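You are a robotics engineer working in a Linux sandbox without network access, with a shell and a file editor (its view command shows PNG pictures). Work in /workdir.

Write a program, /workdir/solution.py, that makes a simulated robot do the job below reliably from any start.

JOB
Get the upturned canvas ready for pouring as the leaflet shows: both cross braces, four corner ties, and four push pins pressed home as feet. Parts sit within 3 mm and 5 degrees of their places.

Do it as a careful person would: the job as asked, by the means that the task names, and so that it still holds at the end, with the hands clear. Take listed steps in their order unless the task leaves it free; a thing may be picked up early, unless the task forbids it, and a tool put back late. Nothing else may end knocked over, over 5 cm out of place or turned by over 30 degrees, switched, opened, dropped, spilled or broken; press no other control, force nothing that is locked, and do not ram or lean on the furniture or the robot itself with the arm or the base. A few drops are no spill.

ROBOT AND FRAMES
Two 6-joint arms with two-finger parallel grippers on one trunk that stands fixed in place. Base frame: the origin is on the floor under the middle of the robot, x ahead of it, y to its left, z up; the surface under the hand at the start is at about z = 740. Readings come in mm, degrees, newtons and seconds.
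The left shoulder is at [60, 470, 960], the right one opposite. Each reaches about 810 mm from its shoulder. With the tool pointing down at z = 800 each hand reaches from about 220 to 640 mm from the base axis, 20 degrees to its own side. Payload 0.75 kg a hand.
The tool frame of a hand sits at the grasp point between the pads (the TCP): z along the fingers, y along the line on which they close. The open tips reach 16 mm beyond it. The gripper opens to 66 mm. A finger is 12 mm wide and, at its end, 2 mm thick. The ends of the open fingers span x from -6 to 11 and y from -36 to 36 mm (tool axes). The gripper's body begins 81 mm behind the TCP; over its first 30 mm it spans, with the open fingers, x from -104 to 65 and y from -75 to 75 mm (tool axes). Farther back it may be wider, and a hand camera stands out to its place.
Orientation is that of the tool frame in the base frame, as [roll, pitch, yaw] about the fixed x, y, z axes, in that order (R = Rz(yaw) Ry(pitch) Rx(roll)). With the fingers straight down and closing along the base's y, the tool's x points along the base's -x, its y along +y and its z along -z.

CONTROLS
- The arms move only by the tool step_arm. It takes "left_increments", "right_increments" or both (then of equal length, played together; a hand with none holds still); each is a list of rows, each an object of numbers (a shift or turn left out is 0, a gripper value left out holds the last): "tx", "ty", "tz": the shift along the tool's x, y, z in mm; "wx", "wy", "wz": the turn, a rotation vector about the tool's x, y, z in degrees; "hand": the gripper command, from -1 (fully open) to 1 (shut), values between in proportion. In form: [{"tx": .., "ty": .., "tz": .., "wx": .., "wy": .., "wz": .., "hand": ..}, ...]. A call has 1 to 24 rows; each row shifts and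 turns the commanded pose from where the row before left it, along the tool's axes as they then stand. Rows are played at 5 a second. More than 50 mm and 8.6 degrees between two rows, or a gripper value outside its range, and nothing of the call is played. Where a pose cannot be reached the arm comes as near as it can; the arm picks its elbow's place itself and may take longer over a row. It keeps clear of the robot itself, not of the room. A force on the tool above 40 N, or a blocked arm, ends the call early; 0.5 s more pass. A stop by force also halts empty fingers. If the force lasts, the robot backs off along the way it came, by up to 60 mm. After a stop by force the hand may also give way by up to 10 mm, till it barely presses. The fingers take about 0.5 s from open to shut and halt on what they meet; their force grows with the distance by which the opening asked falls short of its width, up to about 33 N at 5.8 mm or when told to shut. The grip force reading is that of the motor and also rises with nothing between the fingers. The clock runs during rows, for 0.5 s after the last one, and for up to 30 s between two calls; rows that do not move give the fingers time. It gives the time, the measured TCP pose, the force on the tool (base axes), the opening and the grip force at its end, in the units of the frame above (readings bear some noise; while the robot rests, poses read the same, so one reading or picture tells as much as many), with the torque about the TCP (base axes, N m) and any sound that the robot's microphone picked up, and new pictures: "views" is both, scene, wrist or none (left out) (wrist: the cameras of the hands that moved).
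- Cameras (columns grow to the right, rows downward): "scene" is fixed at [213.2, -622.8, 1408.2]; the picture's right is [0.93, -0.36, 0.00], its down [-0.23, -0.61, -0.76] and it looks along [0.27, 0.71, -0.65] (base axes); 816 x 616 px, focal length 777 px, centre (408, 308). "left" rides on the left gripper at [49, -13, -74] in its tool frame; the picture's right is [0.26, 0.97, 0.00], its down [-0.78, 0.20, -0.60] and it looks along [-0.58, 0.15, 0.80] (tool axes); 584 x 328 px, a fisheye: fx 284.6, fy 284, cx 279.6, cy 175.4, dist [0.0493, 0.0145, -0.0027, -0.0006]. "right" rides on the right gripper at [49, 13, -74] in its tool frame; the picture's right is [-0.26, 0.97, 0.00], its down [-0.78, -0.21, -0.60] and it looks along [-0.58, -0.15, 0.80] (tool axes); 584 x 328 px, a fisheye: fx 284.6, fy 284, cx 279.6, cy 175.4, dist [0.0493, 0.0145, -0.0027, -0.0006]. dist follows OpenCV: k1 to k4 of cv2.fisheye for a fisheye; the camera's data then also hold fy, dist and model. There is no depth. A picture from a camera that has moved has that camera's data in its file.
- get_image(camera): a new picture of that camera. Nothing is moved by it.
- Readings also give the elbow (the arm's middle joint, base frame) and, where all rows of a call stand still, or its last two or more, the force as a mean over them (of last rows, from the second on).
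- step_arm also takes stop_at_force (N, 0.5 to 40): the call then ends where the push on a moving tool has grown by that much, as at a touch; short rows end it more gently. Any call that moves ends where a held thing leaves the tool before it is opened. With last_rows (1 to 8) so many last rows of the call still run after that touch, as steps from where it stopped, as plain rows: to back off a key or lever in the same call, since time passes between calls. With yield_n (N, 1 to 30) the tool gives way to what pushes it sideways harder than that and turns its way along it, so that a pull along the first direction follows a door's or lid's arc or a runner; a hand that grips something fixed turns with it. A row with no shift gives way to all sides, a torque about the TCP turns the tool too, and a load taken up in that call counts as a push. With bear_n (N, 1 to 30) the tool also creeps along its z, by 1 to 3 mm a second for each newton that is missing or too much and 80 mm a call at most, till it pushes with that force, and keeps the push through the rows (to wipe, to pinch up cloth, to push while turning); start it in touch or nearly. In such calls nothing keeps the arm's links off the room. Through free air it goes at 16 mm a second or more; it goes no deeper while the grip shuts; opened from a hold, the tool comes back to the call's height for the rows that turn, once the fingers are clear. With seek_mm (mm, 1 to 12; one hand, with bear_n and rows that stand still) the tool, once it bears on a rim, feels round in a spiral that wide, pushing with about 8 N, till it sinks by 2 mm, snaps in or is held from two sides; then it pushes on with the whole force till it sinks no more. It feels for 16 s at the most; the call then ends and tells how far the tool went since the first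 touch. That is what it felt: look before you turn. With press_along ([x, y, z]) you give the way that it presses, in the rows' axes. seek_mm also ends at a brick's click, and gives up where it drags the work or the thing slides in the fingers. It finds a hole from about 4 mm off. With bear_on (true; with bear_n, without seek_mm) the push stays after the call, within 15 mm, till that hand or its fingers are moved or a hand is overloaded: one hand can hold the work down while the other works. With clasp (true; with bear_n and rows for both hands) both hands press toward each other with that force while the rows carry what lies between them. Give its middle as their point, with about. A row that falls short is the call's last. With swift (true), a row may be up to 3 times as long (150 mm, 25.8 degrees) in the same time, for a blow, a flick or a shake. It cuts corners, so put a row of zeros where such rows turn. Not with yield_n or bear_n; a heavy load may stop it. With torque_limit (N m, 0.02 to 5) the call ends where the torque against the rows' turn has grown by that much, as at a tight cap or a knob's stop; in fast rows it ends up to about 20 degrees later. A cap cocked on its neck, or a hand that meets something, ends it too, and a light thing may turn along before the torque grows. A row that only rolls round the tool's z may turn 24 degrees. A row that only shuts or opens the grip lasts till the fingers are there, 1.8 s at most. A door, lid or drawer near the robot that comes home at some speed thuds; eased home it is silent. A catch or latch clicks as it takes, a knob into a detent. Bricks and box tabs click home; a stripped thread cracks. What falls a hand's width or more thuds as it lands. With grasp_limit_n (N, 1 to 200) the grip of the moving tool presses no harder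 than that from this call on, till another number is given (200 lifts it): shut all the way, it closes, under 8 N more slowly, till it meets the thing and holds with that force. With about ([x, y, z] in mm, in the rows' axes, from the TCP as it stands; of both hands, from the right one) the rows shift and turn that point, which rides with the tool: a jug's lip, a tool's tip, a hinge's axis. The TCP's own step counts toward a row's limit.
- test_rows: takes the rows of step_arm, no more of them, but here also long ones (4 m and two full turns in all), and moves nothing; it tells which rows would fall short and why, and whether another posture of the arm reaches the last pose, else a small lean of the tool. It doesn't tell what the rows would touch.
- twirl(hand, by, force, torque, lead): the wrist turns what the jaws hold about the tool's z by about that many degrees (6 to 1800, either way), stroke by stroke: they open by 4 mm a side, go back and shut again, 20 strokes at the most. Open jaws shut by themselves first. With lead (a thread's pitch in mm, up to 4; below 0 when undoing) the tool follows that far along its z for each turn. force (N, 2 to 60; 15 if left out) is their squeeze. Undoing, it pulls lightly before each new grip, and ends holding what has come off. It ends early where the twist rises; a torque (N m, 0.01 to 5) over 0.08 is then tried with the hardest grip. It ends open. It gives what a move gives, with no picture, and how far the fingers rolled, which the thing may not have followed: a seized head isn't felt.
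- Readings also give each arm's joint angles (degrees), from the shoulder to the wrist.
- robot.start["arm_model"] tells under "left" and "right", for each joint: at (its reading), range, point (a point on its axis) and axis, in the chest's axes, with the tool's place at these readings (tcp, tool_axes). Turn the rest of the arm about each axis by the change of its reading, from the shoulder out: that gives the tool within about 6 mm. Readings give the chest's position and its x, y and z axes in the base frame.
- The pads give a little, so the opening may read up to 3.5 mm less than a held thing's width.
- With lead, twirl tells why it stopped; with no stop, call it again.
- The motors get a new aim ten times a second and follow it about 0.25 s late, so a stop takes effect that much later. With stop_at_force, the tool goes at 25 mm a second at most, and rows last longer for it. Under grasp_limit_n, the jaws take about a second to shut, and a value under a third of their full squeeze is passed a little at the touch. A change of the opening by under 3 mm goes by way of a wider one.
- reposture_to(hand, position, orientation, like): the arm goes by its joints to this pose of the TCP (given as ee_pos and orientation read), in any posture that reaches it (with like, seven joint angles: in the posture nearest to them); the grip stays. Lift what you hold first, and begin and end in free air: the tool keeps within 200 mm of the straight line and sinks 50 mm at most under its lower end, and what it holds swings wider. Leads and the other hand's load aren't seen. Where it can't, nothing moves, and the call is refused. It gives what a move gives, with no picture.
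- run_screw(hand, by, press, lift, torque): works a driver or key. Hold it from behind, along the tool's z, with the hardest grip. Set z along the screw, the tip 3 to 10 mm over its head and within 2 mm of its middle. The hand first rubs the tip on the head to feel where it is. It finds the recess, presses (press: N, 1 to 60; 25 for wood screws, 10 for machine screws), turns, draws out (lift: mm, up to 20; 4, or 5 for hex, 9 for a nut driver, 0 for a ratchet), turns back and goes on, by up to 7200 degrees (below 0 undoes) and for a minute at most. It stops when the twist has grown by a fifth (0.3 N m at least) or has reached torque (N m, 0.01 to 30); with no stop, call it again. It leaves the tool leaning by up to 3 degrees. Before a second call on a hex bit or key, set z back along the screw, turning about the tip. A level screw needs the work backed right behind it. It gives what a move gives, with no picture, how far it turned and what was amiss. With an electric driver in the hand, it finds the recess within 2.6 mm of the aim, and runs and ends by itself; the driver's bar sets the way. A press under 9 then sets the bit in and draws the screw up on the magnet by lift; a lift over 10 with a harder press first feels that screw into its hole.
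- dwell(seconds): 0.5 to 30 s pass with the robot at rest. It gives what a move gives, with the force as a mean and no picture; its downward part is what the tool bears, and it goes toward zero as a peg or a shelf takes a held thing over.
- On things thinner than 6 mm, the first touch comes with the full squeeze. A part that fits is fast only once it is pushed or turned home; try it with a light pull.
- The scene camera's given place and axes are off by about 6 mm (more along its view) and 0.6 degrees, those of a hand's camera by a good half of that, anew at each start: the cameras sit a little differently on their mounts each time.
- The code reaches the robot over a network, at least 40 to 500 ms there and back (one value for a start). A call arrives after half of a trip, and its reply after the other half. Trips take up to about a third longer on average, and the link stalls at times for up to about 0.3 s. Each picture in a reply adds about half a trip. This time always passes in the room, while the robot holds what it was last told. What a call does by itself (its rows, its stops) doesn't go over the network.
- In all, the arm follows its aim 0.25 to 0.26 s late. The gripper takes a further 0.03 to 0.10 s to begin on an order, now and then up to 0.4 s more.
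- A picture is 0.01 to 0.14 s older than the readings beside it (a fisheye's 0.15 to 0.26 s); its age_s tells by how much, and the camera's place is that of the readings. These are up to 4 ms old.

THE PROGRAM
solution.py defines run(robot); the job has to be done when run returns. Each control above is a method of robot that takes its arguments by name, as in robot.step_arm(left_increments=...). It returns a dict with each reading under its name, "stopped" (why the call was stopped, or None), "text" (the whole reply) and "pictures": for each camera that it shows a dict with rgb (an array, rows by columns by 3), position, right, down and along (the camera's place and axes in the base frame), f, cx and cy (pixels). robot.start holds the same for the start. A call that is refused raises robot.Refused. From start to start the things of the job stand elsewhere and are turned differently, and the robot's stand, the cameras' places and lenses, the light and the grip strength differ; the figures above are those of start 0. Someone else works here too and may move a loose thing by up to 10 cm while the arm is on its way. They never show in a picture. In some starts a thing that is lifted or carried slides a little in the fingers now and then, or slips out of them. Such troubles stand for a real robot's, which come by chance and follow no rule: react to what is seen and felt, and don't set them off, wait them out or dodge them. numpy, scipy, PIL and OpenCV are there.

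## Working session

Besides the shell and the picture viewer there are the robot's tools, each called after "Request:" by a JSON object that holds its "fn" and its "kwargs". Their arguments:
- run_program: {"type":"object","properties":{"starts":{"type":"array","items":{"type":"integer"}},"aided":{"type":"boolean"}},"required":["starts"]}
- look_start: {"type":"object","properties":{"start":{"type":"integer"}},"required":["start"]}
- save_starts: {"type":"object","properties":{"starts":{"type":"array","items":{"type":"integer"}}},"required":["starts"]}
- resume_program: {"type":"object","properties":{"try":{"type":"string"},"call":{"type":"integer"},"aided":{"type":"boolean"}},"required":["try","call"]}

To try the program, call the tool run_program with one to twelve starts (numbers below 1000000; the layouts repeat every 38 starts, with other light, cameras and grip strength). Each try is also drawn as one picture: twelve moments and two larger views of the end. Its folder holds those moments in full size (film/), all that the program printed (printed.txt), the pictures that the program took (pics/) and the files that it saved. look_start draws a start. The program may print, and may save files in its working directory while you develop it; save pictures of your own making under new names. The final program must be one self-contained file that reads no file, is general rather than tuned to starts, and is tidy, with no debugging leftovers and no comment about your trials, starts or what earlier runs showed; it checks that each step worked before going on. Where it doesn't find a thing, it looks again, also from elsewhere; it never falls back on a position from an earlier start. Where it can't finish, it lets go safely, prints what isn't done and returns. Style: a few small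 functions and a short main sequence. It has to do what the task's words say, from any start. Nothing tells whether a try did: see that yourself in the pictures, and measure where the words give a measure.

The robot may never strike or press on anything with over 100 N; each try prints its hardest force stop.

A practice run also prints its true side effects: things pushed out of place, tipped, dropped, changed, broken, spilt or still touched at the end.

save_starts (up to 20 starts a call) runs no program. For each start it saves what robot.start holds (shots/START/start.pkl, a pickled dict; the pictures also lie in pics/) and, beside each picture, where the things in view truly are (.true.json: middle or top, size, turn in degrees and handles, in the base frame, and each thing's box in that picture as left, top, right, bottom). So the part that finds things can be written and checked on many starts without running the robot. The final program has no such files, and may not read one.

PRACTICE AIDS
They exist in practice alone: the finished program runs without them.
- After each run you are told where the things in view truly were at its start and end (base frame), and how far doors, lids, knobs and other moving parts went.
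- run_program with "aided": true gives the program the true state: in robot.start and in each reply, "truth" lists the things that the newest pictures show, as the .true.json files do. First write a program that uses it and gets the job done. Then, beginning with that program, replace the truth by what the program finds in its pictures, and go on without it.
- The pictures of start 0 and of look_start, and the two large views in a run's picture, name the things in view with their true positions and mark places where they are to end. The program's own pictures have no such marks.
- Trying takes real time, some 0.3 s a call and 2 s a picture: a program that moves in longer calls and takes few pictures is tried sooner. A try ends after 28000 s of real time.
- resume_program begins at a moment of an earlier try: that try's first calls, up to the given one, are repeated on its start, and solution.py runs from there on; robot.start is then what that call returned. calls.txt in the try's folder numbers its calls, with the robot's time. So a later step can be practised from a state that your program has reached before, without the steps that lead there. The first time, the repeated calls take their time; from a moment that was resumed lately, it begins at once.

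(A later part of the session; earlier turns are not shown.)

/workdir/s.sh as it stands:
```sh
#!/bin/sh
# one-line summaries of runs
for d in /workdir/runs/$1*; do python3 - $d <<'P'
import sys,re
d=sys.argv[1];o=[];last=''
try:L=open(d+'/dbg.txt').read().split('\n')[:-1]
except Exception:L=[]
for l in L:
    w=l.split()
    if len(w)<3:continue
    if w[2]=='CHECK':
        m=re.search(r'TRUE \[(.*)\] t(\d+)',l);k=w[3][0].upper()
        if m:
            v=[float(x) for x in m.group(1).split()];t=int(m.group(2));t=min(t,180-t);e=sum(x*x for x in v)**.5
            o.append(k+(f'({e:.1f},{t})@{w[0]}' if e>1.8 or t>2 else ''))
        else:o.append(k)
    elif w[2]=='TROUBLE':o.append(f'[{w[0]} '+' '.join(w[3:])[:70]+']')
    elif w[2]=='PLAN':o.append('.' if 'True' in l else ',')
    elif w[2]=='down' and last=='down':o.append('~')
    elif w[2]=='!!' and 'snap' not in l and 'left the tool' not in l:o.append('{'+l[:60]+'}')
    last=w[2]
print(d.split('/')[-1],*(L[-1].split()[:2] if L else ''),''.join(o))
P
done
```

Request:
{"fn": "run_program", "kwargs": {"starts": [2,3,4,6,7,8], "aided": true}}

```text
start 2: the program ran to its end; ended at 975 s after 483 calls; force stops 0; side effects: none; picture: runs/023_start2/film.png
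truly, at the start (base frame, mm): upturned canvas middle [385.0, -48.0, 759.0], turned -90.0 degrees; cross brace middle [385.0, 98.0, 751.0], turned -180.0 degrees; cross brace middle [385.0, 146.0, 751.0], turned -180.0 degrees; corner tie middle [272.0, -226.0, 750.0], turned 50.0 degrees; corner tie middle [359.0, -246.0, 750.0], turned -92.0 degrees; corner tie middle [411.0, -246.0, 750.0], turned -89.0 degrees; corner tie middle [463.0, -246.0, 750.0], turned -94.0 degrees; red push pin middle [237.0, 168.0, 749.0], turned 57.0 degrees; red push pin middle [236.0, 105.0, 749.0], turned 93.0 degrees; red push pin middle [531.0, 178.0, 753.0], turned -84.0 degrees; red push pin middle [483.0, 323.0, 749.0], turned -20.0 degrees; prep board middle [385.0, -48.0, 748.0], turned -90.0 degrees; yellow t-shirt middle [362.0, 330.0, 763.0], its own corners (two of the hem, then the upper outer ends) [[271.0, 339.0, 742.0], [320.0, 261.0, 755.0], [387.0, 229.0, 751.0], [360.0, 437.0, 741.0]], the middle of its top edge [453.0, 266.0, 754.0], 24% lying open; leaflet middle [643.0, -48.0, 873.0], turned -90.0 degrees
truly, at the end (base frame, mm): upturned canvas middle [384.0, -51.0, 759.0], turned -90.0 degrees; cross brace middle [383.0, -52.0, 760.0], turned -90.0 degrees; cross brace middle [384.0, -52.0, 760.0], turned 180.0 degrees; corner tie middle [272.0, -226.0, 750.0], turned 50.0 degrees; corner tie middle [359.0, -246.0, 750.0], turned -92.0 degrees; corner tie middle [411.0, -246.0, 750.0], turned -89.0 degrees; corner tie middle [463.0, -246.0, 750.0], turned -94.0 degrees; red push pin middle [237.0, 168.0, 749.0], turned 57.0 degrees; red push pin middle [236.0, 105.0, 749.0], turned 93.0 degrees; red push pin middle [531.0, 178.0, 752.0], turned -84.0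 degrees; red push pin middle [483.0, 323.0, 749.0], turned -20.0 degrees; purple t-shirt middle [349.0, -447.0, 761.0], its own corners (two of the hem, then the upper outer ends) [[306.0, -455.0, 745.0], [292.0, -428.0, 742.0], [335.0, -492.0, 741.0], [292.0, -374.0, 741.0]], the middle of its top edge [388.0, -458.0, 746.0], 27% lying open; yellow t-shirt middle [362.0, 330.0, 763.0], its own corners (two of the hem, then the upper outer ends) [[271.0, 339.0, 742.0], [320.0, 261.0, 755.0], [387.0, 229.0, 751.0], [360.0, 437.0, 741.0]], the middle of its top edge [453.0, 266.0, 754.0], 24% lying open; teal paint jar middle [300.0, -650.0, 772.0], turned -100.0 degrees; folded teal t-shirt middle [600.0, -429.0, 770.0], turned -89.0 degrees; pink paint jar middle [375.0, -715.0, 772.0], turned -87.0 degrees

start 3: the program ran to its end; ended at 861 s after 406 calls; force stops 0; side effects: none; picture: runs/023_start3/film.png
truly, at the start (base frame, mm): upturned canvas middle [385.0, -48.0, 759.0], turned -90.0 degrees; cross brace middle [385.0, 98.0, 751.0], turned -180.0 degrees; cross brace middle [385.0, 146.0, 751.0], turned -180.0 degrees; corner tie middle [280.0, -223.0, 750.0], turned 79.0 degrees; corner tie middle [340.0, -267.0, 750.0], turned 110.0 degrees; corner tie middle [411.0, -246.0, 750.0], turned -89.0 degrees; corner tie middle [463.0, -246.0, 750.0], turned -94.0 degrees; red push pin middle [221.0, -40.0, 749.0], turned 122.0 degrees; red push pin middle [603.0, 259.0, 749.0], turned -52.0 degrees; red push pin middle [517.0, -15.0, 758.0], turned 125.0 degrees; red push pin middle [542.0, 197.0, 749.0], turned -119.0 degrees; prep board middle [385.0, -48.0, 748.0], turned -90.0 degrees; yellow t-shirt middle [362.0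, 330.0, 763.0], its own corners (two of the hem, then the upper outer ends) [[271.0, 339.0, 742.0], [320.0, 261.0, 755.0], [387.0, 229.0, 751.0], [360.0, 437.0, 741.0]], the middle of its top edge [453.0, 266.0, 754.0], 24% lying open; leaflet middle [650.0, -61.0, 873.0], turned -90.0 degrees; purple t-shirt middle [349.0, -447.0, 761.0], its own corners (two of the hem, then the upper outer ends) [[306.0, -455.0, 745.0], [292.0, -428.0, 742.0], [335.0, -492.0, 741.0], [292.0, -374.0, 741.0]], the middle of its top edge [388.0, -458.0, 746.0], 27% lying open
truly, at the end (base frame, mm): upturned canvas middle [383.0, -52.0, 759.0], turned -90.0 degrees; cross brace middle [383.0, -52.0, 760.0], turned -90.0 degrees; cross brace middle [383.0, -51.0, 760.0], turned 0.0 degrees; corner tie middle [280.0, -223.0, 750.0], turned 79.0 degrees; corner tie middle [340.0, -267.0, 750.0], turned 110.0 degrees; corner tie middle [411.0, -246.0, 750.0], turned -89.0 degrees; corner tie middle [463.0, -246.0, 750.0], turned -94.0 degrees; red push pin middle [221.0, -40.0, 749.0], turned 122.0 degrees; red push pin middle [603.0, 259.0, 749.0], turned -52.0 degrees; red push pin middle [518.0, -16.0, 758.0], turned 125.0 degrees; red push pin middle [542.0, 197.0, 749.0], turned -119.0 degrees; purple t-shirt middle [349.0, -447.0, 761.0], its own corners (two of the hem, then the upper outer ends) [[306.0, -455.0, 745.0], [292.0, -428.0, 742.0], [335.0, -492.0, 741.0], [292.0, -374.0, 741.0]], the middle of its top edge [388.0, -458.0, 746.0], 27% lying open; yellow t-shirt middle [362.0, 330.0, 763.0], its own corners (two of the hem, then the upper outer ends) [[271.0, 339.0, 742.0], [320.0, 261.0, 755.0], [387.0, 229.0, 751.0], [360.0, 437.0, 741.0]], the middle of its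 top edge [453.0, 266.0, 754.0], 24% lying open; teal paint jar middle [300.0, -650.0, 772.0], turned -100.0 degrees; folded teal t-shirt middle [600.0, -429.0, 770.0], turned -89.0 degrees; pink paint jar middle [375.0, -715.0, 772.0], turned -87.0 degrees

start 4: the program ran to its end; ended at 918 s after 511 calls; force stops 0; side effects: none; picture: runs/023_start4/film.png
truly, at the start (base frame, mm): upturned canvas middle [435.0, 2.0, 759.0], turned -90.0 degrees; cross brace middle [435.0, 148.0, 751.0], turned 180.0 degrees; cross brace middle [435.0, 196.0, 751.0], turned 180.0 degrees; corner tie middle [328.0, -233.0, 750.0], turned 152.0 degrees; corner tie middle [354.0, -139.0, 750.0], turned 8.0 degrees; corner tie middle [461.0, -196.0, 750.0], turned -89.0 degrees; corner tie middle [513.0, -196.0, 750.0], turned -94.0 degrees; red push pin middle [357.0, 246.0, 767.0], turned 90.0 degrees; red push pin middle [632.0, 360.0, 749.0], turned 20.0 degrees; red push pin middle [301.0, 213.0, 752.0], turned -104.0 degrees; red push pin middle [533.0, 355.0, 749.0], turned 99.0 degrees; prep board middle [435.0, 2.0, 748.0], turned -90.0 degrees; yellow t-shirt middle [412.0, 380.0, 763.0], its own corners (two of the hem, then the upper outer ends) [[321.0, 389.0, 742.0], [370.0, 311.0, 755.0], [437.0, 279.0, 751.0], [410.0, 487.0, 741.0]], the middle of its top edge [503.0, 316.0, 754.0], 24% lying open; leaflet middle [684.0, 11.0, 873.0], turned -89.0 degrees; purple t-shirt middle [399.0, -397.0, 761.0], its own corners (two of the hem, then the upper outer ends) [[356.0, -405.0, 745.0], [342.0, -378.0, 742.0], [385.0, -442.0, 741.0], [342.0, -324.0, 741.0]], the middle of its top edge [438.0, -408.0, 746.0], 27% lying open
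truly, at the end (base frame, mm): upturned canvas middle [431.0, 8.0, 759.0], turned -90.0 degrees; cross brace middle [431.0, 8.0, 760.0], turned 90.0 degrees; cross brace middle [435.0, 196.0, 751.0], turned 180.0 degrees; corner tie middle [328.0, -233.0, 750.0], turned 152.0 degrees; corner tie middle [354.0, -139.0, 750.0], turned 8.0 degrees; corner tie middle [461.0, -196.0, 750.0], turned -89.0 degrees; corner tie middle [513.0, -196.0, 750.0], turned -94.0 degrees; red push pin middle [632.0, 360.0, 749.0], turned 20.0 degrees; red push pin middle [301.0, 213.0, 752.0], turned -104.0 degrees; red push pin middle [533.0, 355.0, 749.0], turned 99.0 degrees; purple t-shirt middle [399.0, -397.0, 761.0], its own corners (two of the hem, then the upper outer ends) [[356.0, -405.0, 745.0], [342.0, -378.0, 742.0], [385.0, -442.0, 741.0], [342.0, -324.0, 741.0]], the middle of its top edge [438.0, -408.0, 746.0], 27% lying open; yellow t-shirt middle [412.0, 380.0, 763.0], its own corners (two of the hem, then the upper outer ends) [[321.0, 389.0, 742.0], [370.0, 311.0, 755.0], [437.0, 279.0, 751.0], [410.0, 487.0, 741.0]], the middle of its top edge [503.0, 316.0, 754.0], 24% lying open; teal paint jar middle [350.0, -600.0, 772.0], turned -100.0 degrees; gold paint jar middle [335.0, -685.0, 772.0], turned -83.0 degrees; pink paint jar middle [425.0, -665.0, 772.0], turned -87.0 degrees; shipping label middle [570.0, -620.0, 815.0], turned -90.0 degrees

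start 6: the program ran to its end; ended at 1119 s after 525 calls; force stops 0; side effects: none; picture: runs/023_start6/film.png
truly, at the start (base frame, mm): upturned canvas middle [408.0, 0.0, 759.0], turned 88.0 degrees; cross brace middle [435.0, 148.0, 751.0], turned -180.0 degrees; cross brace middle [435.0, 196.0, 751.0], turned -180.0 degrees; corner tie middle [303.0, -196.0, 750.0], turned -113.0 degrees; corner tie middle [409.0, -196.0, 750.0], turned -92.0 degrees; corner tie middle [461.0, -196.0, 750.0], turned -89.0 degrees; corner tie middle [513.0, -196.0, 750.0], turned -94.0 degrees; red push pin middle [674.0, 277.0, 749.0], turned -56.0 degrees; red push pin middle [581.0, 79.0, 749.0], turned 170.0 degrees; red push pin middle [560.0, 291.0, 749.0], turned -117.0 degrees; red push pin middle [588.0, 329.0, 749.0], turned -109.0 degrees; prep board middle [435.0, 2.0, 748.0], turned -90.0 degrees; purple t-shirt middle [400.0, -397.0, 761.0], its own corners (two of the hem, then the upper outer ends) [[357.0, -405.0, 745.0], [342.0, -378.0, 742.0], [386.0, -442.0, 741.0], [342.0, -323.0, 741.0]], the middle of its top edge [438.0, -408.0, 746.0], 27% lying open; leaflet middle [699.0, -26.0, 873.0], turned -90.0 degrees
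truly, at the end (base frame, mm): upturned canvas middle [400.0, -10.0, 759.0], turned 87.0 degrees; cross brace middle [401.0, -11.0, 760.0], turned 87.0 degrees; cross brace middle [401.0, -11.0, 770.0], turned 87.0 degrees; corner tie middle [303.0, -196.0, 750.0], turned -113.0 degrees; corner tie middle [409.0, -196.0, 750.0], turned -92.0 degrees; corner tie middle [461.0, -196.0, 750.0], turned -89.0 degrees; corner tie middle [513.0, -196.0, 750.0], turned -94.0 degrees; red push pin middle [674.0, 277.0, 749.0], turned -56.0 degrees; red push pin middle [581.0, 79.0, 749.0], turned 170.0 degrees; red push pin middle [560.0, 291.0, 749.0], turned -117.0 degrees; red push pin middle [588.0, 329.0, 749.0], turned -109.0 degrees; purple t-shirt middle [400.0, -397.0, 761.0], its own corners (two of the hem, then the upper outer ends) [[357.0, -405.0, 745.0], [342.0, -378.0, 742.0], [386.0, -442.0, 741.0], [342.0, -323.0, 741.0]], the middle of its top edge [438.0, -408.0, 746.0], 27% lying open; yellow t-shirt middle [411.0, 380.0, 763.0], its own corners (two of the hem, then the upper outer ends) [[321.0, 389.0, 742.0], [370.0, 311.0, 755.0], [437.0, 279.0, 751.0], [410.0, 487.0, 741.0]], the middle of its top edge [503.0, 316.0, 754.0], 24% lying open; teal paint jar middle [350.0, -600.0, 772.0], turned -100.0 degrees; gold paint jar middle [335.0, -685.0, 772.0], turned -83.0 degrees; pink paint jar middle [425.0, -665.0, 772.0], turned -87.0 degrees

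start 7: the program ran to its end; ended at 944 s after 464 calls; force stops 0; side effects: none; picture: runs/023_start7/film.png
truly, at the start (base frame, mm): upturned canvas middle [435.0, 2.0, 759.0], turned -90.0 degrees; cross brace middle [435.0, 148.0, 751.0], turned -180.0 degrees; cross brace middle [435.0, 196.0, 751.0], turned -180.0 degrees; corner tie middle [357.0, -196.0, 750.0], turned -87.0 degrees; corner tie middle [409.0, -196.0, 750.0], turned -92.0 degrees; corner tie middle [495.0, -177.0, 750.0], turned 82.0 degrees; corner tie middle [297.0, -181.0, 750.0], turned -82.0 degrees; red push pin middle [274.0, 132.0, 749.0], turned 143.0 degrees; red push pin middle [559.0, 330.0, 749.0], turned 3.0 degrees; red push pin middle [623.0, 216.0, 750.0], turned 169.0 degrees; red push pin middle [580.0, 184.0, 749.0], turned -98.0 degrees; prep board middle [435.0, 2.0, 748.0], turned -90.0 degrees; yellow t-shirt middle [412.0, 380.0, 763.0], its own corners (two of the hem, then the upper outer ends) [[321.0, 389.0, 742.0], [370.0, 311.0, 755.0], [437.0, 279.0, 751.0], [410.0, 487.0, 741.0]], the middle of its top edge [503.0, 316.0, 754.0], 24% lying open; purple t-shirt middle [399.0, -397.0, 761.0], its own corners (two of the hem, then the upper outer ends) [[356.0, -405.0, 745.0], [342.0, -378.0, 742.0], [385.0, -442.0, 741.0], [342.0, -324.0, 741.0]], the middle of its top edge [438.0, -408.0, 746.0], 27% lying open
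truly, at the end (base frame, mm): upturned canvas middle [432.0, -3.0, 759.0], turned -89.0 degrees; cross brace middle [432.0, -3.0, 760.0], turned 91.0 degrees; cross brace middle [432.0, -3.0, 760.0], turned -179.0 degrees; corner tie middle [357.0, -196.0, 750.0], turned -87.0 degrees; corner tie middle [409.0, -196.0, 750.0], turned -92.0 degrees; corner tie middle [495.0, -177.0, 750.0], turned 82.0 degrees; corner tie middle [297.0, -181.0, 750.0], turned -83.0 degrees; red push pin middle [274.0, 132.0, 749.0], turned 143.0 degrees; red push pin middle [559.0, 330.0, 749.0], turned 3.0 degrees; red push pin middle [623.0, 216.0, 750.0], turned 169.0 degrees; red push pin middle [580.0, 184.0, 749.0], turned -98.0 degrees; purple t-shirt middle [399.0, -397.0, 761.0], its own corners (two of the hem, then the upper outer ends) [[356.0, -405.0, 745.0], [342.0, -378.0, 742.0], [385.0, -442.0, 741.0], [342.0, -324.0, 741.0]], the middle of its top edge [438.0, -408.0, 746.0], 27% lying open; yellow t-shirt middle [412.0, 380.0, 763.0], its own corners (two of the hem, then the upper outer ends) [[321.0, 389.0, 742.0], [370.0, 311.0, 755.0], [437.0, 279.0, 751.0], [410.0, 487.0, 741.0]], the middle of its top edge [503.0, 316.0, 754.0], 24% lying open; teal paint jar middle [350.0, -600.0, 772.0], turned -100.0 degrees; gold paint jar middle [335.0, -685.0, 772.0], turned -83.0 degrees; pink paint jar middle [425.0, -665.0, 772.0], turned -87.0 degrees

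start 8: the program ran to its end; ended at 928 s after 513 calls; force stops 0; side effects: none; picture: runs/023_start8/film.png
truly, at the start (base frame, mm): upturned canvas middle [435.0, 2.0, 759.0], turned -90.0 degrees; cross brace middle [435.0, 148.0, 751.0], turned 180.0 degrees; cross brace middle [435.0, 196.0, 751.0], turned 180.0 degrees; corner tie middle [357.0, -196.0, 750.0], turned -87.0 degrees; corner tie middle [403.0, -178.0, 750.0], turned 83.0 degrees; corner tie middle [509.0, -187.0, 750.0], turned -69.0 degrees; corner tie middle [303.0, -213.0, 750.0], turned -107.0 degrees; red push pin middle [559.0, 192.0, 755.0], turned 163.0 degrees; red push pin middle [529.0, 297.0, 749.0], turned -176.0 degrees; red push pin middle [313.0, 172.0, 755.0], turned -86.0 degrees; red push pin middle [669.0, 277.0, 749.0], turned -20.0 degrees; yellow t-shirt middle [412.0, 380.0, 763.0], its own corners (two of the hem, then the upper outer ends) [[321.0, 389.0, 742.0], [370.0, 311.0, 755.0], [437.0, 279.0, 751.0], [410.0, 487.0, 741.0]], the middle of its top edge [503.0, 316.0, 754.0], 24% lying open; prep board middle [435.0, 2.0, 748.0], turned -90.0 degrees; purple t-shirt middle [399.0, -397.0, 761.0], its own corners (two of the hem, then the upper outer ends) [[356.0, -405.0, 745.0], [342.0, -378.0, 742.0], [385.0, -442.0, 741.0], [342.0, -324.0, 741.0]], the middle of its top edge [438.0, -408.0, 746.0], 27% lying open; leaflet middle [693.0, 2.0, 873.0], turned -90.0 degrees
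truly, at the end (base frame, mm): upturned canvas middle [432.0, -6.0, 759.0], turned -90.0 degrees; cross brace middle [432.0, -6.0, 760.0], turned -90.0 degrees; cross brace middle [432.0, -6.0, 760.0], turned 180.0 degrees; corner tie middle [357.0, -196.0, 750.0], turned -87.0 degrees; corner tie middle [403.0, -178.0, 750.0], turned 83.0 degrees; corner tie middle [509.0, -187.0, 750.0], turned -69.0 degrees; corner tie middle [303.0, -213.0, 750.0], turned -107.0 degrees; red push pin middle [559.0, 192.0, 755.0], turned 163.0 degrees; red push pin middle [529.0, 297.0, 749.0], turned -176.0 degrees; red push pin middle [313.0, 172.0, 755.0], turned -86.0 degrees; red push pin middle [669.0, 277.0, 749.0], turned -20.0 degrees; purple t-shirt middle [399.0, -397.0, 761.0], its own corners (two of the hem, then the upper outer ends) [[356.0, -405.0, 745.0], [342.0, -378.0, 742.0], [385.0, -442.0, 741.0], [342.0, -324.0, 741.0]], the middle of its top edge [438.0, -408.0, 746.0], 27% lying open; yellow t-shirt middle [412.0, 380.0, 763.0], its own corners (two of the hem, then the upper outer ends) [[321.0, 389.0, 742.0], [370.0, 311.0, 755.0], [437.0, 279.0, 751.0], [410.0, 487.0, 741.0]], the middle of its top edge [503.0, 316.0, 754.0], 24% lying open; teal paint jar middle [350.0, -600.0, 772.0], turned -100.0 degrees; gold paint jar middle [335.0, -685.0, 772.0], turned -83.0 degrees; pink paint jar middle [425.0, -665.0, 772.0], turned -87.0 degrees
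```

```bash
cd /workdir; ./s.sh 023
```

```text
023_start2 482 970s .L[102 the lower brace is not in its place]..L...~~~~U[253 the upper brace is not in its place][278 no upper brace can be reached].[316 the fingers did not get round the upper brace]..U[383 the upper brace is not in its place][407 no upper brace can be reached]..U[482 the upper brace is not in its place]
023_start3 405 842s ...L[100 the lower brace is not in its place].L.~~~~U[238 the upper brace is not in its place][263 no upper brace can be reached]..U[331 no tie can be reached][355 no tie can be reached][380 no tie can be reached][405 no tie can be reached]
023_start4 510 914s .L[102 the lower brace is not in its place].L[169 the lower brace is not in its place].L[234 the lower brace is not in its place]...L[305 the lower brace is not in its place].L[375 the lower brace is not in its place].L[440 the lower brace is not in its place]...L[510 the lower brace is not in its place]
023_start6 524 1114s .L[100 the lower brace is not in its place]..L[174 the lower brace is not in its place].L(7.2,3)@237[237 the lower brace is not in its place]..L[302 the lower brace is not in its place]..L[370 the lower brace is not in its place].L[438 the lower brace is not in its place].~~~~L[524 the lower brace is not in its place]
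023_start7 463 939s .L.U[137 the upper brace is not in its place][162 no upper brace can be reached].U[232 the upper brace is not in its place].U[303 the upper brace is not in its place][327 no upper brace can be reached].U[394 the upper brace is not in its place].U[463 the upper brace is not in its place]
023_start8 512 924s .L.U[143 the upper brace is not in its place].U[211 the upper brace is not in its place].U[280 the upper brace is not in its place].U[347 the upper brace is not in its place].U[415 the upper brace is not in its place][439 no upper brace can be reached].~U[512 the upper brace is not in its place]
```

```bash
cd /workdir && ls && wc -l src/*.py && cat src/a_*.py src/b_*.py
```

```text
__pycache__
build.sh
c.sh
d.sh
dev
old
pics
runs
s.sh
shots
solution.py
src
start0
tmp
  107 src/a_geo.py
  224 src/b_view.py
   92 src/c_parts.py
  180 src/d_arm.py
  139 src/e_bench.py
   70 src/f_cal.py
  189 src/g_survey.py
  140 src/h_plan.py
  292 src/i_act.py
   74 src/j_main.py
 1507 total
"""Get an upturned canvas ready for pouring: two cross braces, four corner ties, four push pins.

Lengths are in mm and angles in degrees. A pose is a 4x4 matrix, in the base frame unless said otherwise.
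"""
import contextlib
import copy
import functools
import itertools
from dataclasses import dataclass

import cv2
import numpy as np
from scipy.optimize import least_squares
from scipy.spatial.transform import Rotation

# ---------------------------------------------------------------- poses

UP = np.array([0., 0., 1.])
DOWN = np.diag([-1., 1., -1.])  # tool axes with the fingers straight down


def rot(axis, degrees):
    c, s = np.cos(np.radians(degrees)), np.sin(np.radians(degrees))
    if axis == 'x':
        return np.array([[1, 0, 0], [0, c, -s], [0, s, c]])
    if axis == 'y':
        return np.array([[c, 0, s], [0, 1, 0], [-s, 0, c]])
    return np.array([[c, -s, 0], [s, c, 0], [0, 0, 1]])


def frame(axes=np.eye(3), at=(0, 0, 0)):
    pose = np.eye(4)
    pose[:3, :3], pose[:3, 3] = axes, at
    return pose


def shift(x=0., y=0., z=0.):
    return frame(at=(x, y, z))


def flat(x, y, z, yaw):
    return frame(rot('z', yaw), (x, y, z))


def yaw_of(pose):
    return np.degrees(np.arctan2(pose[1, 0], pose[0, 0]))


def inv(pose):
    return frame(pose[:3, :3].T, -pose[:3, :3].T @ pose[:3, 3])


def apply(pose, points):
    return np.asarray(points, float) @ pose[:3, :3].T + pose[:3, 3]


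def twist(six):
    """The pose with this shift and rotation vector."""
    return frame(cv2.Rodrigues(np.radians(np.asarray(six[3:], float)))[0], six[:3])


def untwist(pose):
    return np.r_[pose[:3, 3], Rotation.from_matrix(pose[:3, :3]).as_rotvec(degrees=True)]


def norm(vectors):
    return np.linalg.norm(vectors, axis=-1)


def unit(vectors):
    return vectors / (norm(vectors)[..., None] + 1e-12)


def angle(a, b):
    return np.degrees(np.arccos(np.clip(unit(a) @ unit(b), -1, 1)))


# ---------------------------------------------------------------- arm kinematics

SIDES = {'left': 1, 'right': -1}
UPPER_ARM, FOREARM, WRIST_TO_TCP, ELBOW_OFFSET = 305.94, 300., 199.7, 11.31


def shoulder(side):
    return np.array([60., 470. * side, 960.])


def forward(side, q):
    base = rot('z', q[0])
    forearm = base @ rot('y', q[1] + q[2] - 90)
    wrist = shoulder(side) + base @ rot('y', q[1] + ELBOW_OFFSET)[:, 2] * UPPER_ARM + forearm[:, 0] * FOREARM
    axes = forearm @ rot('x', q[3]) @ rot('y', q[4] + 90) @ rot('z', q[5])
    return frame(axes, wrist + axes[:, 2] * WRIST_TO_TCP)


def inverse(side, pose):
    """Joint angles for a pose; one that is out of reach gives a straight elbow."""
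    reach = pose[:3, 3] - WRIST_TO_TCP * pose[:3, 2] - shoulder(side)
    length = np.clip(norm(reach), 50, UPPER_ARM + FOREARM - .1)
    rise = np.degrees(np.arccos((UPPER_ARM ** 2 + length ** 2 - FOREARM ** 2) / (2 * UPPER_ARM * length)))
    bend = np.degrees(np.arccos((length ** 2 - UPPER_ARM ** 2 - FOREARM ** 2) / (2 * UPPER_ARM * FOREARM)))
    q = [np.degrees(np.arctan2(reach[1], reach[0])), angle(reach, UP) - rise - ELBOW_OFFSET, bend + ELBOW_OFFSET]
    m = (rot('z', q[0]) @ rot('y', q[1] + q[2] - 90)).T @ pose[:3, :3] @ rot('y', -90)
    wrist = np.arctan2(m[1, 0], -m[2, 0]), np.arccos(np.clip(m[0, 0], -1, 1)), np.arctan2(m[0, 1], m[0, 2])
    return np.array([*q, *np.degrees(wrist)])


# ---------------------------------------------------------------- pictures

PAD_X, TIP_Z = 2.5, 16.  # middle of a finger's end in the tool frame
# Sections through a finger: z, half width, distance of the inner and the outer face from the tip's pad.
FINGER = np.array([[16, 4.5, 0, 2], [-36, 24.5, 2.6, 24], [-45, 28, 3, 27], [-54, 24, 3.5, 27], [-70, 22, 8, 27]])


def finger_corners(opening):
    """Corners of the sections of both fingers in the tool frame."""
    return np.array([[[[PAD_X + sx * half, sy * (opening / 2 + y), z] for sx in (-1, 1) for y in (inner, outer)]
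                      for z, half, inner, outer in FINGER] for sy in (-1, 1)])


def camera_pose(picture):
    u, _, v = np.linalg.svd(np.array([picture['right'], picture['down'], picture['along']]).T)
    return frame(u @ v, picture['position'])


def white_balance(rgb):
    """Channel gains that make the greyish parts of a picture grey."""
    pixels, gains = rgb[::3, ::3].reshape(-1, 3), np.ones(3)
    pixels = pixels[(pixels.min(1) > 50) & (pixels.max(1) < 240)]
    for evenness in (.65, .8, .88):
        grey = (pixels * gains)[(pixels * gains).min(1) > evenness * (pixels * gains).max(1)]
        if len(grey) > 50:
            gains /= np.median(grey / grey.mean(1, keepdims=True), 0)
    return gains


def sample(image, uv):
    uv = np.atleast_2d(uv).astype('f4')
    values = cv2.remap(image, uv if uv.ndim == 3 else uv[None], None, cv2.INTER_LINEAR)
    return values if uv.ndim == 3 else values[0]


class View:
    """A picture of a hand camera, with the camera's pose and a mask of the pixels that nothing known hides."""

    def __init__(self, picture, camera, gains):
        self.camera = camera
        self.focal, self.centre = np.array([picture['f'], picture['fy']]), np.array([picture['cx'], picture['cy']])
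        self.lens = np.r_[np.asarray(picture['dist'])[::-1], 1]
        r, g, b = cv2.split(cv2.GaussianBlur((picture['rgb'] * gains).astype('f4'), (0, 0), .7))
        self.colour = np.dstack([r + g + b + 30, r - g, g - b])
        self.light = self.colour[..., 0]
        self.red, self.yellow = (r - g) / self.light, (g - b) / self.light
        self.clear = np.ones(r.shape, 'f4')

    def project(self, points):
        p = apply(inv(self.camera), points)
        r = norm(p[..., :2]) + 1e-9
        t = np.arctan2(r, p[..., 2])
        return p[..., :2] * (t * np.polyval(self.lens, np.minimum(t * t, 2.2)) / r)[..., None] * self.focal + self.centre

    def rays(self, uv):
        d = (uv - self.centre) / self.focal
        t = r = norm(d)[..., None] + 1e-9
        for _ in range(8):
            t = r / np.polyval(self.lens, t * t)
        return np.concatenate([d / r * np.sin(t), np.cos(t)], -1) @ self.camera[:3, :3].T

    def sees(self, points):
        return sample(self.clear, self.project(points)) > .99

    def plan(self, image, pose, half, step):
        """The image as it lies on the x-y plane of a pose."""
        return sample((image * self.clear).astype('f4'), self.project(apply(pose, lattice(half, step))))

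    def without(self, solids, margin=3, where=True):
        """This view with convex solids, each given by its corners, masked out."""
        hidden = np.zeros(self.clear.shape, 'u1')
        for corners in solids:
            if apply(inv(self.camera), corners)[:, 2].max() < 0:
                continue
            a, b = np.triu_indices(len(corners), 1)
            outline = self.project(np.linspace(corners[a], corners[b], 5).reshape(-1, 3))
            cv2.fillConvexPoly(hidden, cv2.convexHull(outline.round().astype('i4')), 1)
        view = copy.copy(self)
        view.clear = self.clear * (1 - cv2.dilate(hidden, disc(margin)) * where)
        return view

    def past_fingers(self, tool, opening, margin=6):
        grey = ((np.hypot(self.red, self.yellow) < .045 + 6 / self.light) & (self.light < 400)).astype('u1')
        grey = cv2.morphologyEx(cv2.morphologyEx(grey, cv2.MORPH_CLOSE, disc(1)), cv2.MORPH_OPEN, disc(1))
        fingers = apply(tool, finger_corners(opening))
        return self.without([finger[i:i + 2].reshape(-1, 3) for finger in fingers for i in range(len(FINGER) - 1)],
                            margin, cv2.dilate(grey, disc(2)))


def lattice(half, step):
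    """Points of the x-y plane round the origin, by row (y) and column (x)."""
    x, y = np.meshgrid(*[np.arange(-h, h + .01, step) for h in half])
    return np.dstack([x, y, 0 * x])


def disc(radius):
    return cv2.getStructuringElement(cv2.MORPH_ELLIPSE, (2 * int(radius) + 1,) * 2)


# ---------------------------------------------------------------- fitting edges to a picture
# A row of edges holds a point, the edge's direction, the way across it, and how light, red and yellow change that way.

ANY, DARKER, LESS_RED, PALER, YELLOWER = (0, 0, 0), (-1, 0, 0), (0, -6, 0), (0, -5, -5), (0, -3, 3)


def line_edges(a, b, across, change, step=3):
    a, b = np.array(a, float), np.array(b, float)
    n = max(1, round(norm(b - a) / step))
    return [[*(a + (b - a) * (i + .5) / n), *unit(b - a), *across, *change] for i in range(n)]


def arc_edges(centre, radius, angles, change):
    x, y, z = centre
    return [[x + radius * c, y + radius * s, z, -s, c, 0, c, s, 0, *change]
            for c, s in zip(np.cos(np.radians(angles)), np.sin(np.radians(angles)))]


def turned_edges(edges, angles):
    edges = np.array(edges)
    return np.vstack([np.hstack([(edges[:, :9].reshape(-1, 3) @ rot('z', a).T).reshape(-1, 9), edges[:, 9:]])
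                      for a in angles])


def find_edges(view, pose, edges, reach):
    """Search across each edge. Gives the pixels found, the normals, the distances (nan: none) and which are in view."""
    points = edges[:, :3]
    uv, ahead, beside = (view.project(apply(pose, points + .1 * d)) for d in (0, edges[:, 3:6], edges[:, 6:9]))
    along = unit(ahead - uv)
    normal = along[:, ::-1] * [1, -1]
    normal *= np.sign(((beside - uv) * normal).sum(1))[:, None]
    steps = np.arange(-reach - 1.5, reach + 1.6, .5)
    track = uv[:, None] + normal[:, None] * steps[:, None]
    colour = sum(sample(view.colour, track + k * along[:, None]) for k in (-1.5, 0, 1.5))
    clear = sample(view.clear, track) > .99
    change = (colour[:, 4:] - colour[:, :-4]) / (colour[..., 0].max(1)[:, None, None] + 1)
    score = np.where(edges[:, 9:].any(1)[:, None], (change * edges[:, None, 9:]).sum(2), norm(change * [1, 4, 4]))
    score *= clear[:, 4:] & clear[:, :-4]
    steps = steps[2:-2]
    peaks = (score[:, 1:-1] >= np.maximum(score[:, :-2], score[:, 2:])) & (np.minimum(score[:, :-2], score[:, 2:]) > 0)
    best = np.argmax((score * np.exp(-.5 * (steps / reach) ** 2))[:, 1:-1] * peaks, 1) + 1
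    before, peak, after = (score[np.arange(len(best)), best + k] for k in (-1, 0, 1))
    offset = steps[best] + .25 * (before - after) / np.minimum(before - 2 * peak + after, -1e-6)
    seen = clear[:, len(steps) // 2 + 2]
    offset[~(seen & (peak > .07) & peaks.any(1))] = np.nan
    return uv + normal * offset[:, None], normal, offset, seen


@dataclass
class Fit:
    pose: np.ndarray
    information: np.ndarray
    matched: int
    seen: int

    @property
    def share(self):
        return self.matched / max(self.seen, 20)


def fit_edges(views, edges_at, guess, spread, reaches=(8, 5, 3, 2, 2)):
    """The pose near a guess, which is off by about spread along and about its own axes, that fits the pictures."""
    pose, prior = guess, np.diag(1 / np.square(spread))
    for reach in reaches:
        searches = [(view, edges[:, :3], *find_edges(view, pose, edges, reach))
                    for view in views for edges in [edges_at(view, pose)]]
        for width in np.maximum(.5, reach / np.array([3, 4.5, 6])):
            misses = np.hstack([((view.project([apply(pose @ nudge, points) for nudge in NUDGES]) - found) * normal).sum(2)
                                for view, points, found, normal, _, _ in searches])
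            misses = misses[:, np.isfinite(misses[0])]
            slopes = (misses[1:] - misses[0]) * 1e3
            weighted = slopes / (width + misses[0] ** 2 / width) ** 2
            information = weighted @ slopes.T
            pull = weighted @ misses[0] + prior @ untwist(inv(guess) @ pose)
            pose = pose @ twist(-np.linalg.solve(information + prior, pull))
    offsets, seen = np.hstack([find_edges(view, pose, edges_at(view, pose), 2)[2:] for view in views])
    return Fit(pose, information, int((abs(offsets) < 1.2).sum()), int(seen.sum()))


NUDGES = [twist(d) for d in np.vstack([np.zeros(6), np.eye(6) * 1e-3])]

# ---------------------------------------------------------------- the canvas

TABLE, BOARD, FRAME_TOP = 740., 746., 764.  # heights
CANVAS_HALF, WOOD_OUTER, WOOD_INNER, NOTCH_END, NOTCH_HALF = 110.3, 101., 73.9, 89.85, 10.2
HOLE, PEG = 92., 40.  # pilot holes lie at (HOLE, HOLE) and pegs at (HOLE, PEG), mirrored all round
QUARTERS = (0, 90, 180, 270)
CANVAS_MARKS = turned_edges(line_edges((WOOD_OUTER, -99, 0), (WOOD_OUTER, 99, 0), (1, 0, 0), PALER, 2)
                            + arc_edges((HOLE, HOLE, 0), 4.6, range(0, 360, 24), (1, -3, 0)), QUARTERS)
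CANVAS_RIMS = turned_edges(line_edges((CANVAS_HALF, -106, 0), (CANVAS_HALF, 106, 0), (1, 0, 0), DARKER, 5)
                           + line_edges((NOTCH_END, -8, 0), (NOTCH_END, 8, 0), (-1, 0, 0), ANY)
                           + [edge for s in (-1, 1) for edge in
                              line_edges((WOOD_INNER, 13 * s, 0), (WOOD_INNER, 71 * s, 0), (-1, 0, 0), ANY)
                              + line_edges((76, NOTCH_HALF * s, 0), (88, NOTCH_HALF * s, 0), (0, -s, 0), ANY)], QUARTERS)


def facing(view, pose, rims):
    """How squarely the wall under each rim faces the camera; below zero it is hidden."""
    return (unit(apply(inv(pose), view.camera[:3, 3]) - rims[:, :3]) * rims[:, 6:9]).sum(1)


def canvas_edges(view, pose):
    """The marks on the frame, and those rims that can't be taken for the foot of their wall."""
    wall = facing(view, pose, CANVAS_RIMS)
    return np.vstack([CANVAS_MARKS, CANVAS_RIMS[(wall < .01) | (wall > .35) & ~CANVAS_RIMS[:, 9:].any(1)]])


def fit_canvas(view, guess, spread, reaches=(8, 5, 3, 2, 2)):
    return fit_edges([view], canvas_edges, guess, spread, reaches)


def spot_canvas(view, near, span, yaws):
    """A rough pose: where the ring of pale wood lies, within span of a pose."""
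    out = abs(lattice((120, 120), 4)).max(2)
    ring = ((out > WOOD_INNER) & (out < WOOD_OUTER)).astype('f4')
    wood = np.exp(-((view.red - .06) / .05) ** 2 - ((view.yellow - .11) / .05) ** 2) - .2
    found = []
    for yaw in yaws:
        plane = near @ frame(rot('z', yaw))
        match = cv2.matchTemplate(view.plan(wood, plane, [120 + span] * 2, 4), ring - ring.mean(), cv2.TM_CCORR)
        _, score, _, (col, row) = cv2.minMaxLoc(match)
        found.append((score, plane @ shift(4 * col - span, 4 * row - span)))
    return max(found, key=lambda item: item[0])[1]
```

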